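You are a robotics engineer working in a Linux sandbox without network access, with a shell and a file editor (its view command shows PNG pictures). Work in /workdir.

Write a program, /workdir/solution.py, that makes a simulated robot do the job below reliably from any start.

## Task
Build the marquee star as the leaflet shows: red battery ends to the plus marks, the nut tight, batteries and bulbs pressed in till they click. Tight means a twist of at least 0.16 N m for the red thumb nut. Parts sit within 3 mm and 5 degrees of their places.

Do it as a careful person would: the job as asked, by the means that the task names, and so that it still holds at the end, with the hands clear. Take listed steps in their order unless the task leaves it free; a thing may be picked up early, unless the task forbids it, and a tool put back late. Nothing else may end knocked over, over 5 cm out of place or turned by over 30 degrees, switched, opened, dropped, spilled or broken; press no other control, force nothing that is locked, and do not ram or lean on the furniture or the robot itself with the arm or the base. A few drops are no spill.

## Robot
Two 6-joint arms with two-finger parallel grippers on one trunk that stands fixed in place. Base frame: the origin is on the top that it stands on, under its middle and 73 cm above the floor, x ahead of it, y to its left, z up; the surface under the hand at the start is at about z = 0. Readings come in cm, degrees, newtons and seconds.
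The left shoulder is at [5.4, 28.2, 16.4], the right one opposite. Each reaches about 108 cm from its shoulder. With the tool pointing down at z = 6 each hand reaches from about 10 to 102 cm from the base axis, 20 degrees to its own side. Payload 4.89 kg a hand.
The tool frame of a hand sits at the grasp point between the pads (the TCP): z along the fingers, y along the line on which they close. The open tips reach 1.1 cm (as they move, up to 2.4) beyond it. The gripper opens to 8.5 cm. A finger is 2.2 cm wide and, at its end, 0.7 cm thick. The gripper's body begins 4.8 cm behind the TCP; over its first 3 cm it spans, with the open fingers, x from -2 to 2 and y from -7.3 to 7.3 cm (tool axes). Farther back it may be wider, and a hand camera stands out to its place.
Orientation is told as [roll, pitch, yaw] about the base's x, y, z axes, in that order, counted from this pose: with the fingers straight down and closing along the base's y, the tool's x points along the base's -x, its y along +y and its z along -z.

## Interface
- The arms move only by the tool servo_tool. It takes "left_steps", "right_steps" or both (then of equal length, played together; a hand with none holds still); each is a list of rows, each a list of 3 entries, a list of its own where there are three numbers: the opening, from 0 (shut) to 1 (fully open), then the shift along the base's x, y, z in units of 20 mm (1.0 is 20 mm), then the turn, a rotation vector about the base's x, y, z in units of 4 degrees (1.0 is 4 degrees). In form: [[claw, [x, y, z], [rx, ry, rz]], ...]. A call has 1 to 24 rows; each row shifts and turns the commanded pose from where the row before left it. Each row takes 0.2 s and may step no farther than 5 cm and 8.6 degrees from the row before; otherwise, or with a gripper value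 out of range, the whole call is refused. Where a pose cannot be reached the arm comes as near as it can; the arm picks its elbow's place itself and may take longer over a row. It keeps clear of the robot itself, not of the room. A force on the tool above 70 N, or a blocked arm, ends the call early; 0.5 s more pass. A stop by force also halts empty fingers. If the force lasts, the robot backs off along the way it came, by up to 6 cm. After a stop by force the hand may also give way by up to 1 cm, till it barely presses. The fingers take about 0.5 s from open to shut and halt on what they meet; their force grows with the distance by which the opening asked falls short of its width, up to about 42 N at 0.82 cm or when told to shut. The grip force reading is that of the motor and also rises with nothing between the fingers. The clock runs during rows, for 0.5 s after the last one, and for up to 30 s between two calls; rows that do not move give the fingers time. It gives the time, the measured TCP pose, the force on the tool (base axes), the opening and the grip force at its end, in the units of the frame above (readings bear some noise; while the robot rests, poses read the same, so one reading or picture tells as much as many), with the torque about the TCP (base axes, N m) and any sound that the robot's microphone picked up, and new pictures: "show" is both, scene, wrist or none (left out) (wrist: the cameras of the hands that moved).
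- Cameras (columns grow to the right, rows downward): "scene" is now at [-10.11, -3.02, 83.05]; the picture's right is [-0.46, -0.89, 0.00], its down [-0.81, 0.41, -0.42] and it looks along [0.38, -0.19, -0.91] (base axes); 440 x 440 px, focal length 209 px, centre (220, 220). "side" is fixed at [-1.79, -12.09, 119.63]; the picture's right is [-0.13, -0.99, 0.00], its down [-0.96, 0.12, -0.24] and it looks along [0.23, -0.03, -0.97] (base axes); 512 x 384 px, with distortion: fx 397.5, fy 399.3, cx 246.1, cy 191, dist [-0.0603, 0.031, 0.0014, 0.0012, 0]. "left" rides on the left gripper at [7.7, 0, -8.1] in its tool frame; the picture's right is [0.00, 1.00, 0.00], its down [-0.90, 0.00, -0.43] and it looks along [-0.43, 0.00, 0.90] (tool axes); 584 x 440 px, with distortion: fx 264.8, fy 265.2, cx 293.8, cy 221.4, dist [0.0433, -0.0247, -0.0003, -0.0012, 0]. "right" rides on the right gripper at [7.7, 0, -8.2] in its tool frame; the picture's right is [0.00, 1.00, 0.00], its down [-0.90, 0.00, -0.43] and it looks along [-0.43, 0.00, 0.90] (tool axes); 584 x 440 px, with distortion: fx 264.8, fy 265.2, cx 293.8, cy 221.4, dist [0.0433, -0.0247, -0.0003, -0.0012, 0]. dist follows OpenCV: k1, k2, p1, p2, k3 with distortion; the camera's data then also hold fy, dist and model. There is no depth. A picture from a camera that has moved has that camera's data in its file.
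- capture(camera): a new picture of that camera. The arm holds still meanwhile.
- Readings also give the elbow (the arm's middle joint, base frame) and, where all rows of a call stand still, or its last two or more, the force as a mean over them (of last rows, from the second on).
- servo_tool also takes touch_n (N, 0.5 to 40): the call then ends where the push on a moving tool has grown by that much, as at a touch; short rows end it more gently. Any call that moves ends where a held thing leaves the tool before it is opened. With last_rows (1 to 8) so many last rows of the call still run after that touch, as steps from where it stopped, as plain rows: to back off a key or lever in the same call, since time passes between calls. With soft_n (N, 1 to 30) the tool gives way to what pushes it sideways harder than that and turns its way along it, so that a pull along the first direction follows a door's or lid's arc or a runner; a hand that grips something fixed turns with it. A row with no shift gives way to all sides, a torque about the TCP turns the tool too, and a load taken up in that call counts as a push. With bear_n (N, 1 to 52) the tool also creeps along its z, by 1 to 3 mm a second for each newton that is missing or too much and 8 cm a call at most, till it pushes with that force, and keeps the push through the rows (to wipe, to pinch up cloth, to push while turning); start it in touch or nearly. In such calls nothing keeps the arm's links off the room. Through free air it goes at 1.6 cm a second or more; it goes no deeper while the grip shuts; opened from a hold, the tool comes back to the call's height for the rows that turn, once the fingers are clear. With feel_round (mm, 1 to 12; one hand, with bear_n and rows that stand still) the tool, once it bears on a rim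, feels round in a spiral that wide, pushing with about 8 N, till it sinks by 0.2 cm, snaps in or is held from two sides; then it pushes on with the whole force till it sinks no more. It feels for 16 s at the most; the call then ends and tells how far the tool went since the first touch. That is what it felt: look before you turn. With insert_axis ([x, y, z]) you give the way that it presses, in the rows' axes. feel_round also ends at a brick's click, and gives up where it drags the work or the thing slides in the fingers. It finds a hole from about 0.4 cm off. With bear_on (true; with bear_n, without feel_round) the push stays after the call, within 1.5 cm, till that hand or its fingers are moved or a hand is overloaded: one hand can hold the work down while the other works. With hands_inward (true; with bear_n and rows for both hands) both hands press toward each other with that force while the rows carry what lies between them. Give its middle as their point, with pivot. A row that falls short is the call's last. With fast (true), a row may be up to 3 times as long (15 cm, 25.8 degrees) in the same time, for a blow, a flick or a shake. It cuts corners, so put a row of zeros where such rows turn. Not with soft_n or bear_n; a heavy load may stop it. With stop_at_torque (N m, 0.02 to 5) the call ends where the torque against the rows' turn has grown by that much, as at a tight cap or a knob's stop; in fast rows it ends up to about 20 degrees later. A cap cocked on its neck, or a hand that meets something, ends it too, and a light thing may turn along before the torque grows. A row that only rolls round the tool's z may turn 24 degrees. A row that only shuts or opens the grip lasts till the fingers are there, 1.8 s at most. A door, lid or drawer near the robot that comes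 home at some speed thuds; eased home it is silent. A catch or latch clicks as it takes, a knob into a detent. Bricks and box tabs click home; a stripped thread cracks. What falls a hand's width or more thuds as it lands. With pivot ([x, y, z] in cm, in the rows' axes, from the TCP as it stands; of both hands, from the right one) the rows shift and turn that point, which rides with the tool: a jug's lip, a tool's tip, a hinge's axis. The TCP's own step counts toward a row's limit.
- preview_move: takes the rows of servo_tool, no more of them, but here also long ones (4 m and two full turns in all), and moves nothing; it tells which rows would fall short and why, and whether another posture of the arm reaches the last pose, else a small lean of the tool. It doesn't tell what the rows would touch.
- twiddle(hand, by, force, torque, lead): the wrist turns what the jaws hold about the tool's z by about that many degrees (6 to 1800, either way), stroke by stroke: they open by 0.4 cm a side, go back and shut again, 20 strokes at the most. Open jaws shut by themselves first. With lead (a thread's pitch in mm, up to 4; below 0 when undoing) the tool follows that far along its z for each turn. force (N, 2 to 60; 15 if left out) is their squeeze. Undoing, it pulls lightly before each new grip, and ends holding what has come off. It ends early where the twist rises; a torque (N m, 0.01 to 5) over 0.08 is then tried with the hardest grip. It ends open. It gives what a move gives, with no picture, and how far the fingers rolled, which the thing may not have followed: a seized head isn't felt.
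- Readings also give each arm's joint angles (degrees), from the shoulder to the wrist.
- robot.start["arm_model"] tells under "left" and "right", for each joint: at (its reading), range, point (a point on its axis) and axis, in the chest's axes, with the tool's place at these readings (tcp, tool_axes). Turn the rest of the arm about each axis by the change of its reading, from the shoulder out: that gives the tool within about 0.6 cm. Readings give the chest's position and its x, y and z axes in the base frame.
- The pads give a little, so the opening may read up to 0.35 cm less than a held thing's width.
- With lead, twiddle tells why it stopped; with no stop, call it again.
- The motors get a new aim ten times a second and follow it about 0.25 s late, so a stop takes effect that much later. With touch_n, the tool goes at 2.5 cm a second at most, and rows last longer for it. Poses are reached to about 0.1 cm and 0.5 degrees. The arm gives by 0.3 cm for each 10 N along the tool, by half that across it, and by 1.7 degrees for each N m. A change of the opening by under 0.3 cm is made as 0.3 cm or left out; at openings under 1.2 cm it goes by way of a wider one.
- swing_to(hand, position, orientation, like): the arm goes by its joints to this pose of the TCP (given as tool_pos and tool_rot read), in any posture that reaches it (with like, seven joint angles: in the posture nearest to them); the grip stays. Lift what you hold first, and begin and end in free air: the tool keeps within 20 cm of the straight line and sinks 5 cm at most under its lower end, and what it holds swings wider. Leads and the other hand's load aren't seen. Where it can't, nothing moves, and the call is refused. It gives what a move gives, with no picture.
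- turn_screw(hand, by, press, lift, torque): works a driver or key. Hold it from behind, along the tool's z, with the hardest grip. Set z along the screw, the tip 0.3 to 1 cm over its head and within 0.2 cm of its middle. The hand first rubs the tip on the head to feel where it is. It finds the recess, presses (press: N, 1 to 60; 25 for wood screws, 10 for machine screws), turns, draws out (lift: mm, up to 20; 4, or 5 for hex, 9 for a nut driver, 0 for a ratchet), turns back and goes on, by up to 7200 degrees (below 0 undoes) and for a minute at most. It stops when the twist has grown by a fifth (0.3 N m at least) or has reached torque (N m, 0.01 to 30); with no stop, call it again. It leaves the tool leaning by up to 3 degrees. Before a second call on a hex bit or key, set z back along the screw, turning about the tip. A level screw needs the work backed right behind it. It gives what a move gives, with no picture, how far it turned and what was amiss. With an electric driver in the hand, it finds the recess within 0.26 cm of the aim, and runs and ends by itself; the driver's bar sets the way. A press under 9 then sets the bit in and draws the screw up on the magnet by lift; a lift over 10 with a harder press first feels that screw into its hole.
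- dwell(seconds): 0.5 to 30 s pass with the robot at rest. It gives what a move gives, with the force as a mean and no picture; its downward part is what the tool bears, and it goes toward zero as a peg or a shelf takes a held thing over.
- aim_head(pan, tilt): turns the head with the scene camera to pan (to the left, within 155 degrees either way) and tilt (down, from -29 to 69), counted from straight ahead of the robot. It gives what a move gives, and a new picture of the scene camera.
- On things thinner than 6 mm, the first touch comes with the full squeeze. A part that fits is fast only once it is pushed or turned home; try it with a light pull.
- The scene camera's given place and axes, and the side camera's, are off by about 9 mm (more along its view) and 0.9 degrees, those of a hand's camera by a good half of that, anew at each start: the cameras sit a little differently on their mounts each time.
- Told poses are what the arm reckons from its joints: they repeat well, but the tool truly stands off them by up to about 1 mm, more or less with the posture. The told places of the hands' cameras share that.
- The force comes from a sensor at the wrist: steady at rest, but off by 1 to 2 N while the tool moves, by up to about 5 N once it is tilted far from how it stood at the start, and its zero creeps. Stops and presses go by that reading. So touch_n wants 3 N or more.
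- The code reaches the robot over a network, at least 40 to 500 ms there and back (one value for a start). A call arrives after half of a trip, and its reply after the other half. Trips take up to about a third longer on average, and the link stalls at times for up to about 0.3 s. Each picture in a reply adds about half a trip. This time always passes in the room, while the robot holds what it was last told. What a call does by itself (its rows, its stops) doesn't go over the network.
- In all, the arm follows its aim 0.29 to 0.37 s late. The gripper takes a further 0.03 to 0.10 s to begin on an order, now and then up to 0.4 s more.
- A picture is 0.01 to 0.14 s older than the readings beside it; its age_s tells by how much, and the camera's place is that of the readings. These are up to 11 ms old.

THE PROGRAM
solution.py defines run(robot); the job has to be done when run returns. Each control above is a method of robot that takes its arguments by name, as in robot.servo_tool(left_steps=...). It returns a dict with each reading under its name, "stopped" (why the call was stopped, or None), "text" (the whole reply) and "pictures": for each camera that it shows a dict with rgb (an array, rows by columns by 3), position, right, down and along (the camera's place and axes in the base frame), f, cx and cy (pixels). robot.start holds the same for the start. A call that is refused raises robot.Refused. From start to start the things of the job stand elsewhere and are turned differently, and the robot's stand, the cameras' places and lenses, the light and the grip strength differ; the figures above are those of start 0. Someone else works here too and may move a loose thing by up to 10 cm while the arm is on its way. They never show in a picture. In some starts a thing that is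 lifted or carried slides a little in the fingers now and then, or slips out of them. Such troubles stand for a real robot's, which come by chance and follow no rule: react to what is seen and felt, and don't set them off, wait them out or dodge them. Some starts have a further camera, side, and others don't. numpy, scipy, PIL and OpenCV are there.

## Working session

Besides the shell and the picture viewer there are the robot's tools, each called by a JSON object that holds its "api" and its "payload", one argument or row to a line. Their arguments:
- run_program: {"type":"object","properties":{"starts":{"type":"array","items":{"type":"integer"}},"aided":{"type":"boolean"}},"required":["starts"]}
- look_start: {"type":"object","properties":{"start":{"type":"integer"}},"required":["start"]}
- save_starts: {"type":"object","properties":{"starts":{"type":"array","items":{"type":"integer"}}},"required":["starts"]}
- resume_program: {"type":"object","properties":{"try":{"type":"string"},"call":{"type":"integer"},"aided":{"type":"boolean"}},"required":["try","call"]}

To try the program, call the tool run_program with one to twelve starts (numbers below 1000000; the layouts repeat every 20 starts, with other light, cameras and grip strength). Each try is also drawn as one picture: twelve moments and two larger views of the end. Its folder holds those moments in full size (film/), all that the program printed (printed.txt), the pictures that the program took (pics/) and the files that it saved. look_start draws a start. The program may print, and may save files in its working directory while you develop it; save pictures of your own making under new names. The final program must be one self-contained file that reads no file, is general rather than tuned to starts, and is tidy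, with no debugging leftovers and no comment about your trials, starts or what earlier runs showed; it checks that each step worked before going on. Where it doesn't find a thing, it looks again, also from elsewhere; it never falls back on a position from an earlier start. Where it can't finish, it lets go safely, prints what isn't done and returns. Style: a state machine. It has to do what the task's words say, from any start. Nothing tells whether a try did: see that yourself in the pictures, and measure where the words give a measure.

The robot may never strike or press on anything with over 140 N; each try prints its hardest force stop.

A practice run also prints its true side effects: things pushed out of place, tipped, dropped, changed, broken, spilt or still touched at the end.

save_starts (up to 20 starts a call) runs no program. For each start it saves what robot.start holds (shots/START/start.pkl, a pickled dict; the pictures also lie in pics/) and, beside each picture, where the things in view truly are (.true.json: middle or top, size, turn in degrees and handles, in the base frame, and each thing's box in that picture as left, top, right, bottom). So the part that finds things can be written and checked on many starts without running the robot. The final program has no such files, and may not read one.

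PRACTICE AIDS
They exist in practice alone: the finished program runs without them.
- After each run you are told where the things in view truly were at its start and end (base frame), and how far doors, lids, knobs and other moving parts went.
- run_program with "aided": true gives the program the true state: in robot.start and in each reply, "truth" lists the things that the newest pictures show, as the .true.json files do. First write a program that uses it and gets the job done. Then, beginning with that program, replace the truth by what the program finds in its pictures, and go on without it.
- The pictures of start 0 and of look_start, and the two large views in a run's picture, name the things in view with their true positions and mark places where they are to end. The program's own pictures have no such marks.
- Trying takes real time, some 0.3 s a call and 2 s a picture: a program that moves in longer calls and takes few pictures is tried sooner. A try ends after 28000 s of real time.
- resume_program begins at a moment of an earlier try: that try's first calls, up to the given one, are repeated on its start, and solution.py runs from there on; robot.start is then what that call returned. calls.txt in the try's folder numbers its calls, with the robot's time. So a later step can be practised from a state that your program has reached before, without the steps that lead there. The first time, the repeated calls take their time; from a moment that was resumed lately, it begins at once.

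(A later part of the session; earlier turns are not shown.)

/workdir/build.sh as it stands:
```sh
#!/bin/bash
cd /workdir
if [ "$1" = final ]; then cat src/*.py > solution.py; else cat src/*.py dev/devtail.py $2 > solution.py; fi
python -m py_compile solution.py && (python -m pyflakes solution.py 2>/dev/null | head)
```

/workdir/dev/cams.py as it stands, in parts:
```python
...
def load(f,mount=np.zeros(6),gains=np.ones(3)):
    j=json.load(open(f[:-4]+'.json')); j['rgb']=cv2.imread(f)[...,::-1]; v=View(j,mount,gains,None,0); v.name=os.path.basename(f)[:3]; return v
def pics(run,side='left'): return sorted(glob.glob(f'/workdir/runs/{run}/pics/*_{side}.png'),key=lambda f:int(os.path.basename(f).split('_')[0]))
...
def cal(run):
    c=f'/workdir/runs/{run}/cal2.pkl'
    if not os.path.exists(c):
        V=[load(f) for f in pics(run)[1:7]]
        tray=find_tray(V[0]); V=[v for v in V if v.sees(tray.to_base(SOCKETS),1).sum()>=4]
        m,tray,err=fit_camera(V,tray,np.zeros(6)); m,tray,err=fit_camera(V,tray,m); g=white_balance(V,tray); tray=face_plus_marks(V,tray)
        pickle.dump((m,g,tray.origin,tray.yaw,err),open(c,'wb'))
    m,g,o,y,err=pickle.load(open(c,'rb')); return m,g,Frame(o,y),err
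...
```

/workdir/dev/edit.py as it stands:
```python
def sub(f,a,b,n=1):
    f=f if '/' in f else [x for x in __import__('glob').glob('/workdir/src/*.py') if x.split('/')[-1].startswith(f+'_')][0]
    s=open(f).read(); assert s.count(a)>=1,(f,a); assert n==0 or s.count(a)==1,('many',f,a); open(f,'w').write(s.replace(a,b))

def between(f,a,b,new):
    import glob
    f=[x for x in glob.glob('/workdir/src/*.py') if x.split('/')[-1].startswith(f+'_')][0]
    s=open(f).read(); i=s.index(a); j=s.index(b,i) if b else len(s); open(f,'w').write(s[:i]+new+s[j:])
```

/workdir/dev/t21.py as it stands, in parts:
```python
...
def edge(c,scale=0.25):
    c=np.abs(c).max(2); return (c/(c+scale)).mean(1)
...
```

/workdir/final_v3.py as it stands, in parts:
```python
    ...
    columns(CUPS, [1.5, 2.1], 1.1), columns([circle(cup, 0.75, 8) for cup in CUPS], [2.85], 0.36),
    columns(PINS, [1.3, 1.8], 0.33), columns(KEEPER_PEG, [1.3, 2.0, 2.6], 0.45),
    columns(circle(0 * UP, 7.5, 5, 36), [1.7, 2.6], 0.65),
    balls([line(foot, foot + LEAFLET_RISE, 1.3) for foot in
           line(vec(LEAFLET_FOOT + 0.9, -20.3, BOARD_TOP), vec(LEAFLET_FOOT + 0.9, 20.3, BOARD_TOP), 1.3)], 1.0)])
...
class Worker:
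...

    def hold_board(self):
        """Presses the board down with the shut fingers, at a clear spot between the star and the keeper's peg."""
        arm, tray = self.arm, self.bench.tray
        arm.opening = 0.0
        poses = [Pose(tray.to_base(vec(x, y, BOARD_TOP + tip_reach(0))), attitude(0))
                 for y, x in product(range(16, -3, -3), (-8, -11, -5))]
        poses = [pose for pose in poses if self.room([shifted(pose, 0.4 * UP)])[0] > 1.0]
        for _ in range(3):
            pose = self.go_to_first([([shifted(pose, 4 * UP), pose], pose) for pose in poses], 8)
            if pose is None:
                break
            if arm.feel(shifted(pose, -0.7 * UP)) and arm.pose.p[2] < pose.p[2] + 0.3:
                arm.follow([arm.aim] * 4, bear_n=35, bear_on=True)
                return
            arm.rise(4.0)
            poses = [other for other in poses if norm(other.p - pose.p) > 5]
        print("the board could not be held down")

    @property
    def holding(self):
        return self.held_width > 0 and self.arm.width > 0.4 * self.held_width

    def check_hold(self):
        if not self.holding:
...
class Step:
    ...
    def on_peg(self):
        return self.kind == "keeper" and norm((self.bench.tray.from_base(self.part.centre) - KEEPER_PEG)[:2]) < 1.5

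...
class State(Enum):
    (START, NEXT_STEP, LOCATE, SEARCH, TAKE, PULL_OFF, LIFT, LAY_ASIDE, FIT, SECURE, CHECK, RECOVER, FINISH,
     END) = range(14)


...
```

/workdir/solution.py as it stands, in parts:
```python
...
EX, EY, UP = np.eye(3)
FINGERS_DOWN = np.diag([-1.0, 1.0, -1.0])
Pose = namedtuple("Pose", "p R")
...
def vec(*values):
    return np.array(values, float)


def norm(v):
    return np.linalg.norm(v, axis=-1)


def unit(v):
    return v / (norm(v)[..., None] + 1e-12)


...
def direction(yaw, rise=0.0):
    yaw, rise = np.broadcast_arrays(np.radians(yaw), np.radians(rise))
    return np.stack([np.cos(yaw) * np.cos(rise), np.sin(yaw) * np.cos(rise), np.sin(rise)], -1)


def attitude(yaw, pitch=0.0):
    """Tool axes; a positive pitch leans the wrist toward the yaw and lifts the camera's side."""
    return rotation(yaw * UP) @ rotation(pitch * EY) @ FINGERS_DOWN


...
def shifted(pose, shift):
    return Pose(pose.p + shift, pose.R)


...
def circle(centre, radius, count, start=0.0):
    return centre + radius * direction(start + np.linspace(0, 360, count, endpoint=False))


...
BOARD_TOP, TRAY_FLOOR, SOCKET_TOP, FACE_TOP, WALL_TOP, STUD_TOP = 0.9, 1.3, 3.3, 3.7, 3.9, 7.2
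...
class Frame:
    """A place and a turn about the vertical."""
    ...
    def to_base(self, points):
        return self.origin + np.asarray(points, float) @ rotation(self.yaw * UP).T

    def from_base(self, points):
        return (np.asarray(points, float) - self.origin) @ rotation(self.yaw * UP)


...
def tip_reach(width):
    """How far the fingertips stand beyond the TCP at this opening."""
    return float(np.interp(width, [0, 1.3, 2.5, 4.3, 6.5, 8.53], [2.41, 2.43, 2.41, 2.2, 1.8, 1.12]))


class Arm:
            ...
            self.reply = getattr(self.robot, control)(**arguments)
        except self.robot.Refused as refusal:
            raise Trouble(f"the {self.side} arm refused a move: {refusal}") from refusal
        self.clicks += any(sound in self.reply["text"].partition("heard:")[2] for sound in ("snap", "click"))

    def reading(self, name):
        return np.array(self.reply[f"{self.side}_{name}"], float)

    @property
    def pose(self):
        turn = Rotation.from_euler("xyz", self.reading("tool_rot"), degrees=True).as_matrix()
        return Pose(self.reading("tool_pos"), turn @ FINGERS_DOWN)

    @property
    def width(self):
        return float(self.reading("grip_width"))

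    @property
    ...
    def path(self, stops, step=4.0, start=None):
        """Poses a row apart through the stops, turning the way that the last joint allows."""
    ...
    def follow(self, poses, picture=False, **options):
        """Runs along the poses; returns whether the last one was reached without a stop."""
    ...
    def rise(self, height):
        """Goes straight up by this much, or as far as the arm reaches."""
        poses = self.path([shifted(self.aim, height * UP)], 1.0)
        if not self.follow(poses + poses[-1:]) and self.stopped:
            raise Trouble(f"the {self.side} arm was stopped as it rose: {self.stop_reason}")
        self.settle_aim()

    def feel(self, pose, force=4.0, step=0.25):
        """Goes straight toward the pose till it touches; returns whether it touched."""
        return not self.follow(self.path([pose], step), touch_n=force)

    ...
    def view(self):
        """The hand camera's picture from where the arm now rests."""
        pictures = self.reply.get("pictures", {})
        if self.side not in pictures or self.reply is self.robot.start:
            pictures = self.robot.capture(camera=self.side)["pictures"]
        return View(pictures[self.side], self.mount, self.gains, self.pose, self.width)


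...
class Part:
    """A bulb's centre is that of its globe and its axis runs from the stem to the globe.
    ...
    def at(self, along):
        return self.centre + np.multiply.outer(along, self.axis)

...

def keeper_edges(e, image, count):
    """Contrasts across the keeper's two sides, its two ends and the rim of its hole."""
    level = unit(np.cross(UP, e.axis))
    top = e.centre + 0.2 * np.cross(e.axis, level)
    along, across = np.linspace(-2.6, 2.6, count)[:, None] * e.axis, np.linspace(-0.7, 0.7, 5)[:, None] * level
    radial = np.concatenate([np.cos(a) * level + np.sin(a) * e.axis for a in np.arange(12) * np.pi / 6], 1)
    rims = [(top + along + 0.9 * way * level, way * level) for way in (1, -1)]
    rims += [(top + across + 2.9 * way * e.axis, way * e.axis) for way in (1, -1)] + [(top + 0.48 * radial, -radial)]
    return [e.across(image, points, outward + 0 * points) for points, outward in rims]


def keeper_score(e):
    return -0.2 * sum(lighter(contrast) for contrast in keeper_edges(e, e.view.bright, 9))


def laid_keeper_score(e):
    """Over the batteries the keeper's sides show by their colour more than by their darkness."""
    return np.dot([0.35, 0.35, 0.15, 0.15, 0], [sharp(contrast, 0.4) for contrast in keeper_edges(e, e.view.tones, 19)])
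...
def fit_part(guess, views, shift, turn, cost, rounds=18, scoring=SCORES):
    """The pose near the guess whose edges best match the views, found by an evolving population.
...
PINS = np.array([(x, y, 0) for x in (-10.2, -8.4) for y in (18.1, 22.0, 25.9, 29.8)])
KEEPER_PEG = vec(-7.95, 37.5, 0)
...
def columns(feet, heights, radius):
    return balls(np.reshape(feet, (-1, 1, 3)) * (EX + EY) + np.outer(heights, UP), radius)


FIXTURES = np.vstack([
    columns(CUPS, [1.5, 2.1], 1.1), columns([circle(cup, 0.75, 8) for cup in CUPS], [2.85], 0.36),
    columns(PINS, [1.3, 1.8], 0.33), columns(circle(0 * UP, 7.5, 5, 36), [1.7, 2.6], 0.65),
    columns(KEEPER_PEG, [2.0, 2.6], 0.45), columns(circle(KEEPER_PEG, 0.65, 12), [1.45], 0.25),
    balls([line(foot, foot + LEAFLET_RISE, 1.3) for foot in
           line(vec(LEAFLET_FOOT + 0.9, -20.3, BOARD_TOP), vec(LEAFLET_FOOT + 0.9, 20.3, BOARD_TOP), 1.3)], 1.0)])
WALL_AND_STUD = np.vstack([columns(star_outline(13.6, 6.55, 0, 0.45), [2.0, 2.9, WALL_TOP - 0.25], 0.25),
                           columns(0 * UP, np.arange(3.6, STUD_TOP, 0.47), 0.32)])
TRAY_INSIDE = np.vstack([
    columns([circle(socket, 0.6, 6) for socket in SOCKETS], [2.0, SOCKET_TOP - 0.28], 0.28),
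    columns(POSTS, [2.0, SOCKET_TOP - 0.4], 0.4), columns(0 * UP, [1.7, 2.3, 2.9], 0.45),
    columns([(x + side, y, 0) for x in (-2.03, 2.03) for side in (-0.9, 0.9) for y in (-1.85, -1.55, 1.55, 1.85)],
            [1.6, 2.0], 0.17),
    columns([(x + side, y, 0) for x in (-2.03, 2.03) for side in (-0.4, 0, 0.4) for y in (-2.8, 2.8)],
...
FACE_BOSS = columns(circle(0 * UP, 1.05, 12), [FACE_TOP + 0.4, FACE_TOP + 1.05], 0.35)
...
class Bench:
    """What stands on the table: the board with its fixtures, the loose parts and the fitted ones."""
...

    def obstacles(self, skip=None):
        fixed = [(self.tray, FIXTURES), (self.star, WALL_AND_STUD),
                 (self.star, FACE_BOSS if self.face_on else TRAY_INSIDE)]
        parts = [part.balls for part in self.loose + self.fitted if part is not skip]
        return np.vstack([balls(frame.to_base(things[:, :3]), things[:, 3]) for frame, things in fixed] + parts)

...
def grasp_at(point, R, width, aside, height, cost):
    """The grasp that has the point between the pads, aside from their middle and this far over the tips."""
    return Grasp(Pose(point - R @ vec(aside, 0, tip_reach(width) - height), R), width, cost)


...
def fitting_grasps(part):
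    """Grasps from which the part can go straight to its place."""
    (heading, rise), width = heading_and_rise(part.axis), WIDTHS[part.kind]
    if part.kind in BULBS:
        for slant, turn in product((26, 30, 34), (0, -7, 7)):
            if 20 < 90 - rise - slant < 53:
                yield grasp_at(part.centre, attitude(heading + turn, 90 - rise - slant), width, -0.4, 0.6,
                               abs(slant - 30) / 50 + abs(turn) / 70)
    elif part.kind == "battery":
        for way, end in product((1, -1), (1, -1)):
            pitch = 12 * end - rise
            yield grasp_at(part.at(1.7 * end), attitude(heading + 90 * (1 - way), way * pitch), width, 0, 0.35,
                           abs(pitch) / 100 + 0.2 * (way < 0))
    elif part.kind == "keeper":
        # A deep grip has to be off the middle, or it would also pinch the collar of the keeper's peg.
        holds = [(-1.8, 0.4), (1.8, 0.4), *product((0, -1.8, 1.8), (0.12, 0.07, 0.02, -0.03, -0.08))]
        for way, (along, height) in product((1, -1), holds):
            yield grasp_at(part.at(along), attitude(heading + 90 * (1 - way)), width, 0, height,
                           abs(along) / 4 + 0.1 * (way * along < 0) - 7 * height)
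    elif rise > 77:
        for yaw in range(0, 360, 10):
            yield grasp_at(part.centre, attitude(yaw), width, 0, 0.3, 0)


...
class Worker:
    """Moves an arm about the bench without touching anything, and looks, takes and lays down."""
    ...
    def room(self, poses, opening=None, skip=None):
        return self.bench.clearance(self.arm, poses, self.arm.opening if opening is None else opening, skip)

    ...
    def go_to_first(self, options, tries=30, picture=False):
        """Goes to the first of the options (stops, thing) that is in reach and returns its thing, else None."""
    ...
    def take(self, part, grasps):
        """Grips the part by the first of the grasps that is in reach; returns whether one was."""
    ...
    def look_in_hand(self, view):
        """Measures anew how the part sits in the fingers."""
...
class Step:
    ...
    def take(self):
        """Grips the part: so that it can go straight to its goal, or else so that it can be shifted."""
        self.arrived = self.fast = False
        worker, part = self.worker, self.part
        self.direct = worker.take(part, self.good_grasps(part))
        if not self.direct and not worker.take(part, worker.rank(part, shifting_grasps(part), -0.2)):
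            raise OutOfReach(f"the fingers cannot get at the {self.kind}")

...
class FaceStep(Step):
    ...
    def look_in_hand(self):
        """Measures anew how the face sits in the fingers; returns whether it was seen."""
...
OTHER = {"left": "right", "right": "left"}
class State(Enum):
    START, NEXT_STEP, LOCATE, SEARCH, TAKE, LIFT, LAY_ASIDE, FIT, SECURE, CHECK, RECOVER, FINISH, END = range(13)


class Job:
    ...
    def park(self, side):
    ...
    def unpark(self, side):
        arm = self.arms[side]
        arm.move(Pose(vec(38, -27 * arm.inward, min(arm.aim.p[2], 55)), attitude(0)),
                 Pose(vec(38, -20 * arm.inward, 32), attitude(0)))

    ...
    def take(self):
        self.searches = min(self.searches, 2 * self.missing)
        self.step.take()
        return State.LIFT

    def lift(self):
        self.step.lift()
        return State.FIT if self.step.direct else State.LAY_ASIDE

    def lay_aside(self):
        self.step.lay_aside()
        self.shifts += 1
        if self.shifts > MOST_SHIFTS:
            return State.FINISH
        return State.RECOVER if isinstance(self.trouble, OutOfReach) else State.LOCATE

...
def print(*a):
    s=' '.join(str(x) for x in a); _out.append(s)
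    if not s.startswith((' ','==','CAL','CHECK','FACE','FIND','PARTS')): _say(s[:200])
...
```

View /workdir/view/drop.png

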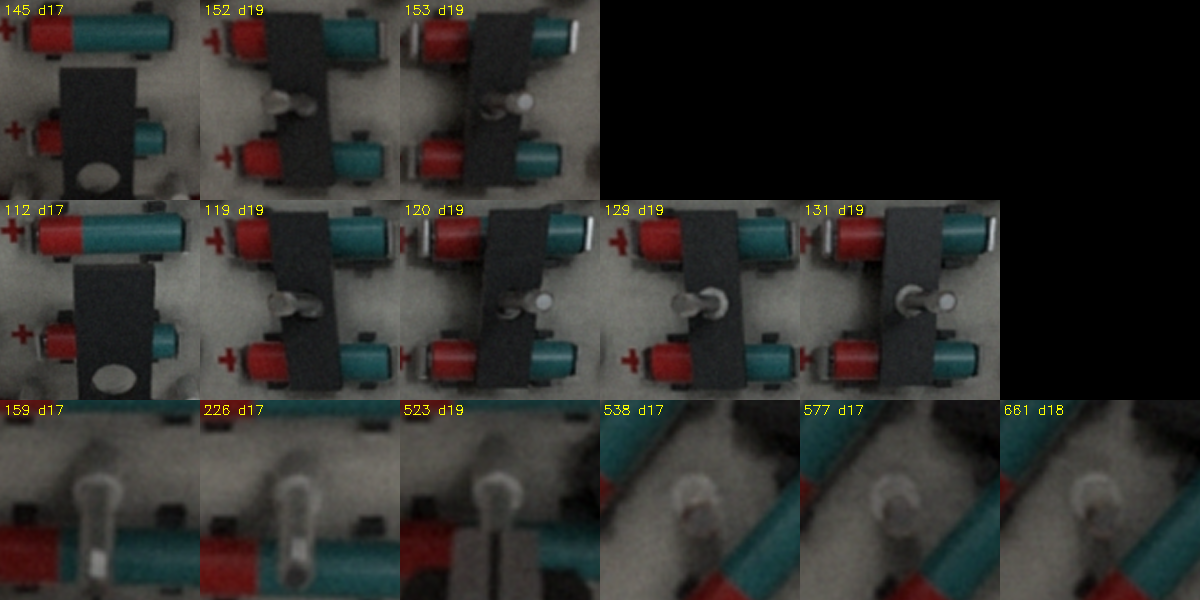

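```bash
cd /workdir; cat > dev/e.py <<'E'
from edit import *
between('f','''        # A deep grip has to be''','''    elif rise > 77:''','''        holds = [(0, 0.45), *product((0, -1.7, 1.7), (0.17, 0.12, 0.07, 0.02))]
        for turn, (along, height) in product((0, 180), holds):
            yield grasp_at(part.at(along), attitude(heading + turn), width, 0, height, abs(along) / 2 - 7 * height)
''')
sub('e','''    columns(PINS, [1.3, 1.8], 0.33), columns(circle(0 * UP, 7.5, 5, 36), [1.7, 2.6], 0.65),
    columns(KEEPER_PEG, [2.0, 2.6], 0.45), columns(circle(KEEPER_PEG, 0.65, 12), [1.45], 0.25),
''','''    columns(PINS, [1.3, 1.8], 0.33), columns(KEEPER_PEG, [1.3, 2.0, 2.6], 0.45),
    columns(circle(0 * UP, 7.5, 5, 36), [1.7, 2.6], 0.65),
''')
sub('e','''WALL_AND_STUD = np''','''PEG_COLLAR = columns(circle(KEEPER_PEG, 0.65, 12), [1.45], 0.25)
WALL_AND_STUD = np''')
sub('e','''    def obstacles(self, skip=None):
        fixed = [(self.tray, FIXTURES), (self.star, WALL_AND_STUD),
                 (self.star, FACE_BOSS if self.face_on else TRAY_INSIDE)]
''','''    def on_peg(self, part):
        return bool(part) and part.kind == "keeper" and norm((self.tray.from_base(part.centre) - KEEPER_PEG)[:2]) < 1.0

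    def obstacles(self, skip=None):
        fixed = [(self.tray, FIXTURES), (self.star, WALL_AND_STUD),
                 (self.star, FACE_BOSS if self.face_on else TRAY_INSIDE)]
        if not self.on_peg(skip):
            fixed.append((self.tray, PEG_COLLAR))
''')
sub('g','''    @property
    def holding''','''    def hold_board(self):
        """Presses the board down at a clear spot between the star and the keeper's peg.

        The fingers stay a little apart, since shut ones jolt on a hard, flat top.
        """
        arm, tray = self.arm, self.bench.tray
        arm.opening = 1.4
        poses = [Pose(tray.to_base(vec(x, y, BOARD_TOP + tip_reach(arm.opening))), attitude(0))
                 for y, x in product(range(16, -3, -3), (-8, -11, -5))]
        poses = [pose for pose in poses if self.room([shifted(pose, 0.4 * UP)])[0] > 1.0]
        for _ in range(3):
            pose = self.go_to_first([([shifted(pose, 4 * UP), pose], pose) for pose in poses], 8)
            if pose is None:
                break
            if arm.feel(shifted(pose, -0.7 * UP)) and arm.pose.p[2] < pose.p[2] + 0.3:
                arm.follow([arm.aim] * 4, bear_n=35, bear_on=True)
                return
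            arm.rise(4.0)
            poses = [other for other in poses if norm(other.p - pose.p) > 5]
        print("the board could not be held down")

    @property
    def holding''')
sub('i','''        self.step.take()
        return State.LIFT
''','''        self.step.take()
        return State.PULL_OFF if self.bench.on_peg(self.step.part) else State.LIFT

    def pull_off(self):
        """A firm grip on the thin keeper also rubs on its peg's collar, so the other hand holds the board down."""
        side, arm = OTHER[self.active], self.arms[self.active]
        self.unpark(side)
        Worker(self.arms[side], self.bench).hold_board()
        arm.follow(arm.path([shifted(arm.aim, 1.6 * UP)], 0.2))
        self.arms[side].rise(5.0)
        self.park(side)
        return State.LIFT
''')
sub('i','''    START, NEXT_STEP, LOCATE, SEARCH, TAKE, LIFT, LAY_ASIDE, FIT, SECURE, CHECK, RECOVER, FINISH, END = range(13)''','''    (START, NEXT_STEP, LOCATE, SEARCH, TAKE, PULL_OFF, LIFT, LAY_ASIDE, FIT, SECURE, CHECK, RECOVER, FINISH,
     END) = range(14)''')
between('d','''def keeper_edges''','''def keeper_score''','''def keeper_edges(e, image, count):
    """Contrasts across the keeper's two sides, its two ends and the rim of its hole.

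    Where a flank faces the camera, the outline runs along its lower edge.
    """
    level = unit(np.cross(UP, e.axis))
    half = 0.22 * np.cross(e.axis, level)
    along, across = np.linspace(-2.6, 2.6, count)[:, None] * e.axis, np.linspace(-0.7, 0.7, 5)[:, None] * level
    radial = np.concatenate([np.cos(a) * level + np.sin(a) * e.axis for a in np.arange(12) * np.pi / 6], 1)
    rims = [(e.centre + along + 0.9 * way * level, way * level) for way in (1, -1)]
    rims += [(e.centre + across + 2.9 * way * e.axis, way * e.axis) for way in (1, -1)]
    rims += [(e.centre + 0.48 * radial, -radial)]
    return [e.across(image, points - half * np.sign(np.sum(outward * (e.view.eye - points), -1, keepdims=True)),
                     outward + 0 * points) for points, outward in rims]


''')
E
cd dev && python e.py; cd ..; ./build.sh final; cat > dev/k3.py <<'E'
from cams import *
import solution as S, importlib.util
sp=importlib.util.spec_from_file_location('old','/workdir/final_v3.py'); O=importlib.util.module_from_spec(sp); sys.modules['old']=O; sp.loader.exec_module(O)
new=S.keeper_edges
for run,pairs in (('045_start328',[((131,132),(20.2,5.5,1.92),0),((212,213),(28.5,16.8,.22),27),((241,242),(25.8,-20.6,1.12),70),((270,271),(30.1,-7.1,1.12),24)]),
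                  ('046_start317',[((100,101),(25.2,15.5,1.92),0),((165,166),(25.2,17.7,1.12),2)]),('048_start317',[((129,131),(33.3,-21.9,3.03),0)])):
    c=pickle.load(open(f'/workdir/runs/{run}/cal.pkl','rb')); m,g=c['left']; tray=Frame(*c['tray']); b=Bench(tray)
    for pair,P,ax in pairs:
        V=[load(f'/workdir/runs/{run}/pics/%03d_left.png'%n,m,g) for n in pair if os.path.exists(f'/workdir/runs/{run}/pics/%03d_left.png'%n)]; P=vec(*P); out=[]
        for f in (O.keeper_edges,new):
            S.keeper_edges=f; p=fit_part(Part('keeper',P,direction(ax)),V,0.2,0.1,b.unrest if P[2]<3 else lambda *a:0); out.append(f'{p.centre-P} {p.score:.2f}')
        print(pair,len(V),*out)
for run in ('045_start328','046_start317','048_start317','049_start328'):
    L=pickle.load(open(f'/workdir/runs/{run}/log.pkl','rb')); c=pickle.load(open(f'/workdir/runs/{run}/cal.pkl','rb')); m,g=c['left']
    for i,(n,tag,name,kw,r) in enumerate(L):
        if tag=='inhand':
            r=L[i-1][4]; pic=r['pictures']['left']
            f=min(pics(run),key=lambda f:norm(vec(*json.load(open(f[:-4]+'.json'))['position'])-pic['position']))
            v=load(f,m,g); v.tool=Pose(vec(*r['left_tool_pos']),Rotation.from_euler('xyz',r['left_tool_rot'],degrees=True).as_matrix()@FINGERS_DOWN); out=[]
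            for e in (O.keeper_edges,new):
                S.keeper_edges=e; w=Worker.__new__(Worker); w.check_hold=lambda:0; w.held=Part(*kw['before']); w.look_in_hand(v); out.append(f"{w.held.centre-kw['before'][1]} {w.held.score:.2f}")
            print(run,n,kw['before'][1],*out)
E
cd dev; python k3.py
```

```text
(131, 132) 2 [ 0.08  0.07 -0.04] 0.67 [0.09 0.05 0.03] 0.71
(212, 213) 2 [ 0.02  0.1  -0.14] 0.76 [ 0.03  0.1  -0.  ] 0.77
(241, 242) 2 [ 0.11  0.01 -0.15] 0.58 [ 0.1   0.01 -0.01] 0.64
(270, 271) 2 [ 0.17  0.06 -0.16] 0.52 [ 0.15  0.07 -0.01] 0.56
(100, 101) 1 [-0.04  0.07 -0.1 ] 0.78 [-0.03  0.01 -0.2 ] 0.81
(165, 166) 2 [ 0.04  0.06 -0.04] 0.76 [0.04 0.07 0.03] 0.78
(129, 131) 2 [-0.02  0.15  0.07] 0.53 [-0.04  0.02 -0.11] 0.54
048_start317 84 [ 1.8  -0.    2.02] [ 0.19  0.07 -0.31] 0.68 [ 0.    0.09 -0.12] 0.65
049_start328 116 [1.8  0.   2.01] [ 0.01  0.05 -0.35] 0.72 [-0.18  0.04 -0.14] 0.65
```

```bash
cd /workdir && ls && wc -l src/* && cat src/h_steps.py
```

```text
__pycache__
build.sh
dev
final_v1.py
final_v2.py
final_v3.py
pics
resume.sh
runs
shots
solution.py
src
src_bak21
src_bak23
src_bak35
start0
view
  125 src/a_base.py
  168 src/b_arm.py
  218 src/c_view.py
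  215 src/d_parts.py
  201 src/e_bench.py
   75 src/f_grasp.py
  200 src/g_worker.py
  484 src/h_steps.py
  226 src/i_job.py
 1912 total
# ---------------------------------------------------------------- the steps of the leaflet

class Step:
    """Puts one loose part at its goal. The kinds differ in how they go in and in how they are made fast."""
    side = "left"
    entry = STUD_TOP        # the height at which the part begins to go in
    rim_depth = np.inf      # down to this depth it may catch on a rim
    proud = 0.0             # how far over its goal it rests before it is made fast
    lift_range = 0.8        # how much higher it may be let go where the fingers need the room
    spare = 0.5             # how far the fingers open to let go
    top = 0.0               # the height of its top over its middle
    straddle = 0.0          # the opening with which the fingertips are set on its top

    def __init__(self, name, kind, centre, axis):
        self.name, self.kind, self.centre, self.axis = name, kind, vec(*centre), vec(*axis)
        self.part = self.worker = self.arm = self.bench = None
        self.direct = self.arrived = self.fast = False

    def begin(self, worker):
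        self.worker, self.arm, self.bench = worker, worker.arm, worker.bench

    @property
    def goal(self):
        star = self.bench.star
        return Part(self.kind, star.to_base(self.centre), rotation(star.yaw * UP) @ self.axis)

    def good_grasps(self, part):
        grasps = self.worker.rank(part, fitting_grasps(part), 0.25)
        return grasps if self.kind in BULBS + DISCS else [g for g in grasps if self.seats(part.in_hand(g.pose))]

    def locate(self):
        """Looks closely at a part of this kind: one on the star, else the easiest or surest. Tells if it is there."""
        parts = [(part, self.good_grasps(part)) for part in self.bench.loose if part.kind == self.kind]
        if not parts:
            return False
        several = self.kind in BULBS + ("battery",)
        part, grasps = min(parts, key=lambda e: (self.bench.off_star(e[0].centre),
                                                 (not e[1], e[0].centre[1]) if several else -e[0].score))
        self.part, middle = part, part.balls[:, :3].mean(0)
        yaw = lean_and_yaw(grasps[0].pose.R)[1] if grasps and self.kind not in DISCS else 50 * self.arm.inward
        views = self.worker.look_closely(middle, yaw)
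        self.bench.loose.remove(part)
        self.bench.update(views, lambda place: norm(place - middle) < 7.5, self.kind)
        near = [other for other in self.bench.loose if other.kind == self.kind and norm(other.centre - part.centre) < 4]
        self.part = min(near, key=lambda other: norm(other.centre - part.centre), default=part)
        return bool(near)

    def take(self):
        """Grips the part: so that it can go straight to its goal, or else so that it can be shifted."""
        self.arrived = self.fast = False
        worker, part = self.worker, self.part
        self.direct = worker.take(part, self.good_grasps(part))
        if not self.direct and not worker.take(part, worker.rank(part, shifting_grasps(part), -0.2)):
            raise OutOfReach(f"the fingers cannot get at the {self.kind}")

    def lift(self):
        self.arm.rise(5.5)
        self.worker.check_hold()

    def lay_aside(self):
        self.arrived = False
        self.worker.lay_aside()

    def seats(self, held):
        """Tool poses at which to let go of the held part, the best first."""
        ranked, lifts = [], self.proud + np.arange(0, self.lift_range + 0.01, 0.1)
        homeward = unit((self.arm.foot - self.goal.centre)[:2] + 40 * EX[:2])
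        for pose in seat_poses(held, self.goal):
            if self.worker.awkwardness(pose) < 1:
                rooms = self.worker.room([shifted(pose, lift * UP) for lift in lifts], WIDTHS[self.kind] + self.spare)
                k = int(np.argmax(rooms > min(0.15, rooms.max() - 0.15)))
                merit = (min(rooms[k:k + 2].max(), 0.8) + 5 * min(rooms[k], 0.15) - 2 * lifts[k]
                         - 0.4 * pose.R[:2, 2] @ homeward - self.worker.awkwardness(pose))
                if rooms[k] > -0.25 and pose.R[2, 2] < -0.55:
                    ranked.append((merit, shifted(pose, lifts[k] * UP)))
        return [pose for _, pose in sorted(ranked, key=lambda entry: -entry[0])]

    def depth(self, pose):
        """How far the held part has gone in when the tool is at this pose."""
        carried = self.worker.held.carried(pose).balls
        return self.entry - (carried[:, 2] - carried[:, 3]).min()

    def above(self, seat):
        return shifted(seat, (self.depth(seat) + 1.3) * UP)

    def bring(self):
        """Holds the part over its goal, as it sits in the fingers now; returns the tool pose at the goal."""
        worker, seat = self.worker, None
        for _ in range(4):
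            seats = self.seats(worker.held)
            if not seats:
                break
            if seat:
                seats.sort(key=lambda pose: angle_between(pose.R, seat.R).max())
                if alike(seats[0], seat, 0.7, 6):
                    return seats[0]
            seat = worker.go_to_first([([self.above(pose), pose], pose) for pose in seats], picture=True)
            if seat is None:
                raise OutOfReach(f"the arm cannot bring the {self.kind} to its place")
            view = self.arm.view()
            worker.look_in_hand(view)
            self.bench.track([view])
        raise Trouble(f"the {self.kind} cannot go in as it is held")

    def sink(self, seat):
        """Lowers the held part to the seat; where it catches on a rim, it feels round for the hole.

        A part that is well in its hole is never pulled back, since the star would come along.
        """
        for force, reach in ((4.0, 4), (9.0, 7), (9.0, 7), (9.0, 7)):
            if self.lower(seat, force):
                return
            if self.depth(self.arm.pose) < self.rim_depth:
                self.feel_round(reach)
        if self.depth(self.arm.pose) < 0.9:
            raise Trouble(f"the {self.kind} did not go down into its place")

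    def lower(self, seat, force):
        """Goes straight down till the held part touches; returns whether it has come to the seat's height."""
        arm = self.arm
        touched = arm.feel(Pose(np.r_[arm.aim.p[:2], seat.p[2] - 0.05], arm.aim.R), force)
        self.worker.check_hold()
        return not touched or arm.pose.p[2] < seat.p[2] + 0.25

    def feel_round(self, reach):
        self.arm.follow([self.arm.aim], bear_n=8, feel_round=reach, insert_axis=[0, 0, -1])

    def fit(self):
        seat, clicks = self.bring(), self.arm.clicks
        self.arrived = True
        self.arm.move(self.above(seat))
        self.sink(seat)
        self.fast = self.arm.clicks > clicks
        self.worker.let_go(self.spare, 5.5)

    def secure(self):
        """Makes the part fast. One that is only laid on needs nothing."""

    def reach_down(self, poses, opening):
        """Goes to just over the first of these poses that has room and is in reach, and returns it."""
        self.arm.opening = opening
        poses = [pose for pose in poses
                 if self.worker.awkwardness(pose) < 1 and self.worker.room([shifted(pose, 0.2 * UP)])[0] > 0.1]
        pose = self.worker.go_to_first([([shifted(pose, 2.5 * UP), pose], pose) for pose in poses])
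        if pose is None:
            raise OutOfReach(f"the fingers cannot reach down to the {self.name}")
        return pose

    def touch_top(self):
        """Sets the fingertips on the part. Returns how far it stands over its goal, or None if it is not there."""
        place = self.goal.centre + (self.top + tip_reach(self.straddle)) * UP
        pose = self.reach_down([Pose(place, attitude(yaw)) for yaw in self.handy_yaws()], self.straddle)
        touched = self.arm.feel(shifted(pose, -0.75 * UP))
        return self.proud_by() if touched and self.proud_by() > -0.45 else None

    def proud_by(self):
        """How far the fingertips are over the top of a part that is home."""
        return self.arm.pose.p[2] - tip_reach(self.straddle) - self.top - self.goal.centre[2]

    def handy_yaws(self):
        return lean_and_yaw(self.arm.aim.R)[1] + vec(0, -30, 30, -60, 60, -90, 90, -135, 135, 180)

    def seen_near_goal(self, aside, height, angle):
        """Looks at the goal. Returns the views if the part lies there within these limits, else None."""
        goal = self.goal
        views = self.worker.look_closely(goal.centre, lean_and_yaw(self.arm.aim.R)[1])
        self.bench.track(views)
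        part = fit_part(goal, views, 0.4, 0.08, lambda *pose: 0)
        offset, turn = part.centre - goal.centre, wrap(bearing(part.axis) - bearing(goal.axis))
        near = norm(offset[:2]) < aside and abs(offset[2]) < height and abs(turn) < angle
        return views if near and part.score > 0.5 * LEAST_SCORE[self.kind] else None

    def in_place(self):
        return self.fast

    def near_goal(self):
        """Whether the part sits so near its goal that it only needs to be made fast."""
        return self.arrived

    def check(self):
        if not self.in_place():
            raise Trouble(f"the {self.kind} is not in its place")
        self.bench.fitted.append(self.goal)


class PressedStep(Step):
    """A part that the shut fingers press in, harder by stages. It is in place when it has clicked at its height."""
    forces, rub = (), 0.0
    failures = 0

    def secure(self):
        arm, clicks = self.arm, self.arm.clicks
        if self.touch_top() is None:
            self.arrived = False
            raise Trouble(f"the fingers found no {self.kind} in its place")
        if not self.fast or self.proud_by() > 0.2:
            for force in self.forces:
                if self.rub and force == self.forces[2]:
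                    sway = [shifted(arm.aim, k * self.rub * self.goal.axis) for k in (0, 0, 0, 1, -1, 0)]
                    arm.follow(arm.path(sway, 0.1), bear_n=6)
                arm.follow([arm.aim] * 4, bear_n=force)
                if arm.stopped or (arm.clicks > clicks and self.proud_by() < 0.2):
                    break
            self.fast = self.proud_by() < 0.2 and (arm.clicks > clicks or force == self.forces[-1])
            self.failures += not self.fast
        arm.rise(4.0)


class BatteryStep(PressedStep):
    proud, lift_range, spare, top = 0.5, 1.0, 0.45, 0.68
    forces, rub = (12, 19, 25, 31, 38), 0.25

    def sink(self, seat):
        self.arm.feel(seat, 3.0)
        self.worker.check_hold()
        if self.arm.pose.p[2] > seat.p[2] + 0.9:
            raise Trouble("the battery met something over its clips")

    def handy_yaws(self):
        return self.bench.star.yaw + vec(0, 180, 30, -30)

    def near_goal(self):
        return self.arrived and self.failures != 2 and self.seen_near_goal(0.6, 1.5, 15)


class BulbStep(PressedStep):
    entry, rim_depth, proud, spare, top = FACE_TOP, 0.45, 0.15, 0.8, 1.1
    forces = (13, 22, 28, 34, 40, 46, 52)


class KeeperStep(Step):
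    """The keeper turns freely on the stud; where it has turned, the fingers square it up."""

    def askew(self):
        """The angle by which the keeper is turned, or None if it does not lie at its goal."""
        def off_level(_, centres, axes):
            return 5 * np.abs(axes[:, 2]) + 0.5 * np.abs(centres[:, 2] - self.goal.centre[2])

        views = self.seen_near_goal(0.5, 0.7, 25)
        if not views:
            return None
        part = fit_part(self.goal, views, 0.25, 0.1, off_level, scoring={"keeper": laid_keeper_score})
        return abs(wrap(bearing(part.axis) - bearing(self.goal.axis), 180))

    def square_up(self):
        poses = [grasp_at(self.goal.centre, attitude(self.bench.star.yaw + turn), WIDTHS["keeper"], 0, 0.4, 0).pose
                 for turn in (0, 180)]
        if not self.arm.feel(self.reach_down(poses, WIDTHS["keeper"] + 1.4)):
            self.arm.grip(0.0)
        self.worker.let_go(self.spare, 5.5)

    def secure(self):
        angle = self.askew()
        for _ in range(2):
            if angle is not None and angle > 2.0:
                self.square_up()
                angle = self.askew()
        self.arrived = angle is not None
        self.fast = self.arrived and angle < 3.5


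class DiscStep(Step):
    """A disc on the stud. The fingertips, astride the stud, feel whether it is all the way down."""
    top, straddle = 0.4, 1.3

    def in_place(self):
        height = self.touch_top()
        self.arm.rise(4.0)
        self.arrived = height is not None
        return self.arrived and height < 0.3


class RosetteStep(DiscStep):
    def near_goal(self):
        return self.arrived and self.in_place()


class NutStep(DiscStep):
    proud, lift_range, top = 0.6, 0.2, 0.55
    TORQUE, PITCH = 0.3, 1.0

    def fit(self):
        seat = self.bring()
        self.arrived = True
        self.arm.move(self.above(seat))
        self.sink(shifted(seat, -0.1 * UP))
        self.turn_home()

    def turn_home(self):
        """Twiddles the nut down till its twist has risen to the torque wanted."""
        arm = self.arm
        self.worker.held, self.worker.held_width = None, 0.0
        for _ in range(3):
            arm.send("twiddle", hand=arm.side, by=1320, force=20, torque=self.TORQUE, lead=self.PITCH)
            arm.lose_aim()
            arm.opening = arm.width
            if arm.stopped:
                break
        self.fast = arm.stopped and "rose to the torque" in arm.reply["stopped"]
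        arm.rise(5.0)
        if not self.fast:
            raise Trouble("the nut did not come tight")

    def secure(self):
        if not self.fast:
            grasps = self.worker.rank(self.goal, fitting_grasps(self.goal), -3)
            pose = self.reach_down([shifted(grasp.pose, 0.2 * UP) for grasp in grasps], WIDTHS["nut"] + 1.2)
            if self.arm.feel(pose):
                raise Trouble("the fingers met something above the nut")
            self.turn_home()

    def near_goal(self):
        if self.arrived:
            self.in_place()
        return self.arrived

    def in_place(self):
        self.fast = super().in_place() and self.fast
        return self.fast


class FaceStep(Step):
    """The star face is carried level by its boss. Its pose is that of the middle of its plate's top."""
    side, spare = "right", 0.8
    RINGS = SOCKETS * (EX + EY)
    PLACES = [(-2, -32), (-2, -48), (-2, -14), (10, -38), (-14, -38), (0, 0)]    # to look at, in the tray's frame

    def __init__(self):
        super().__init__("star face", "face", (0, 0, FACE_TOP), UP)
        self.face = self.in_hand = None

    def measure(self, views, guess, searches=(0.9, 0.4), firmness=0.3):
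        """The face's pose near the guess from the coloured rings round its holes, or None."""
        def pose(q):
            return Pose(guess.p + q[:3], rotation(q[3:]) @ guess.R)

        def misfit(q):
            places = pose(q).p + self.RINGS @ pose(q).R.T
            return np.concatenate([view.project(places[k]) - pixel for view, k, pixel in rings] + [firmness * q])

        q = np.zeros(6)
        for search in searches:
            places = pose(q).p + self.RINGS @ pose(q).R.T
            rings = [(view, k, find_ring(view, view.ink, place, search))
                     for view in views for k, place in enumerate(places)]
            rings = [ring for ring in rings if ring[2] is not None]
            if len(rings) < 4 * len(views) or not rings:
                return None
            q = least_squares(misfit, q, loss="cauchy", f_scale=1.0).x
        return pose(q)

    def locate(self):
        outline = np.vstack([circle(centre, 0.72, 16) for centre in self.RINGS])
        places = [self.bench.tray.to_base(vec(x, y, 0)) for x, y in self.PLACES]
        for place in ([self.face.p] if self.face else []) + places:
            for view, height in product(self.worker.look(place * (EX + EY), 32, 0), (1.2, 2.8, 4.4)):
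                frame, _ = find_star(view, np.maximum(view.red, view.gold), height, outline)
                guess = Pose(frame.origin + height * UP, rotation(frame.yaw * UP))
                rough = self.measure([view], guess, (1.2, 0.9), 0.1)
                self.face = rough and self.measure(self.worker.look(rough.p, 24, 0, (4.5, -4.5)), rough, firmness=0.1)
                if self.face:
                    return True
        return False

    def grasps(self):
        """Tool poses round the boss: upright ones first, then leaning ones for a face that lies near the arm's foot."""
        normal = self.face.R[:, 2]
        yaws = sorted((bearing(self.face.R[:, 0]) + 72 * k for k in range(5)), key=lambda yaw: abs(wrap(yaw - 10)))
        for pitch, yaw in product((0, 13, -13, 26, -26, 39), yaws[:3]):
            yield grasp_at(self.face.p + 0.7 * normal, rotation(swing(UP, normal)) @ attitude(yaw, pitch),
                           WIDTHS["face"], -0.55 * np.sign(pitch), 0.5 - abs(pitch) / 125, 0).pose

    def take(self):
        arm, face = self.arm, self.face
        self.direct, self.arrived, arm.opening = True, False, 4.4
        pose = self.worker.go_to_first([([shifted(pose, 5 * UP), pose], pose) for pose in self.grasps()])
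        if pose is None:
            raise OutOfReach("the star face is out of reach")
        if arm.feel(pose) and arm.pose.p[2] > pose.p[2] + 0.3:
            raise Trouble("the fingers met something above the star face")
        arm.grip(0.0)
        if abs(arm.width + 0.1 - WIDTHS["face"]) > 0.35:
            raise Trouble("the fingers did not close on the boss of the star face")
        self.worker.held_width = WIDTHS["face"]
        self.in_hand = Pose((face.p - pose.p) @ pose.R, pose.R.T @ face.R)

    def lift(self):
        self.arm.rise(self.above(self.seat()).p[2] - self.arm.aim.p[2])
        self.worker.check_hold()

    def lay_aside(self):
        """Lays the face back on the board beside the tray."""
        self.arrived = False
        seat, place = self.seat(), self.bench.tray.to_base(vec(-1, -29, BOARD_TOP + 0.3))
        self.arm.rise(max(self.above(seat).p[2] - self.arm.aim.p[2], 0.5))
        self.carry(shifted(self.above(seat), (place - self.goal.centre) * (EX + EY)))
        self.arm.feel(shifted(seat, place - self.goal.centre), 3.0)
        self.worker.let_go(self.spare, 5.5)
        self.face = Pose(place, self.face.R)

    def seat(self):
        face_yaw = bearing(self.arm.aim.R @ self.in_hand.R[:, 0])
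        R = rotation((face_yaw + wrap(self.bench.star.yaw - face_yaw, 72)) * UP) @ self.in_hand.R.T
        return Pose(self.goal.centre - R @ self.in_hand.p, R)

    def depth(self, pose):
        return self.entry - (pose.p + pose.R @ self.in_hand.p)[2] + FACE_TOP - SOCKET_TOP

    def carry(self, goal):
        """Carries the face level, in a bow round the arm's own foot."""
        here = self.arm.aim
        middle = vec(max(34.0, (here.p[0] + goal.p[0]) / 2), (here.p[1] + goal.p[1]) / 2, max(here.p[2], goal.p[2]))
        self.arm.move(Pose(middle, here.R), at_height(goal, middle[2]), goal, step=2.0, picture=True)

    def look_in_hand(self):
        """Measures anew how the face sits in the fingers; returns whether it was seen."""
        self.worker.check_hold()
        view = self.arm.view()
        tool = view.tool
        face = self.measure([view], Pose(tool.p + tool.R @ self.in_hand.p, tool.R @ self.in_hand.R), (1.2, 0.9, 0.4))
        if face:
            self.in_hand = Pose((face.p - tool.p) @ tool.R, tool.R.T @ face.R)
        return face is not None

    def bring(self):
        seat = self.seat()
        self.carry(self.above(seat))
        for _ in range(4):
            if not self.look_in_hand():
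                break
            before, seat = seat, self.seat()
            if alike(before, seat, 0.3, 2):
                return seat
            self.arm.move(self.above(seat), picture=True)
        raise Trouble("the star face does not sit well in the fingers")

    def feel_round(self, reach):
        """The round boss may turn in the fingers as it goes onto the stud, and the face then rests on the tray's wall.

        So it is set square first. On the stud it feels round only a little, since it takes the tray along.
        """
        arm = self.arm
        if self.depth(arm.pose) > 0.9:
            arm.move(shifted(arm.aim, 0.25 * UP), picture=True)
            self.look_in_hand()
            seat, reach = self.seat(), 4
            arm.move(Pose(np.r_[seat.p[:2], arm.aim.p[2]], seat.R))
            if self.lower(seat, 4.0):
                return
        super().feel_round(reach)

    def in_place(self):
        star = self.bench.star
        views = self.worker.look(self.goal.centre, 22, 0, (4.5, -4.5))
        face = self.measure(views, Pose(self.goal.centre, rotation(star.yaw * UP)), firmness=0.1)
        if face is None:
            return False
        self.face, offset = face, face.p - self.goal.centre
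        return norm(offset[:2]) < 0.7 and abs(offset[2]) < 0.2 and angle_between(face.R[:, 2], UP) < 1.0

    def near_goal(self):
        return self.arrived and self.in_place()

    def check(self):
        if not self.in_place():
            raise Trouble("the star face does not lie in the tray")
        self.bench.star = Frame(np.r_[self.face.p[:2], self.bench.tray.origin[2]], bearing(self.face.R[:, 0]))
        self.bench.face_on = True


def leaflet():
    """The steps in the leaflet's order, with their goals in the star's frame. The plus marks lie toward -y."""
    steps = [BatteryStep("first battery", "battery", (-2.03, 0.1, 2.1), -EY),
             BatteryStep("second battery", "battery", (2.03, 0.1, 2.1), -EY),
             KeeperStep("keeper", "keeper", (0, 0, 3.03), EX),
             FaceStep(),
             RosetteStep("rosette", "rosette", (0, 0, 5.55), UP),
             NutStep("thumb nut", "nut", (0, 0, 6.65), UP)]
    for kind, sockets in zip(BULBS, (SOCKETS[:5], SOCKETS[5:])):
        steps += [BulbStep(f"{kind} {n + 1}", kind, (*sockets[k, :2], FACE_TOP + 1.5), UP)
                  for n, k in enumerate((3, 4, 2, 0, 1))]
    return steps
```

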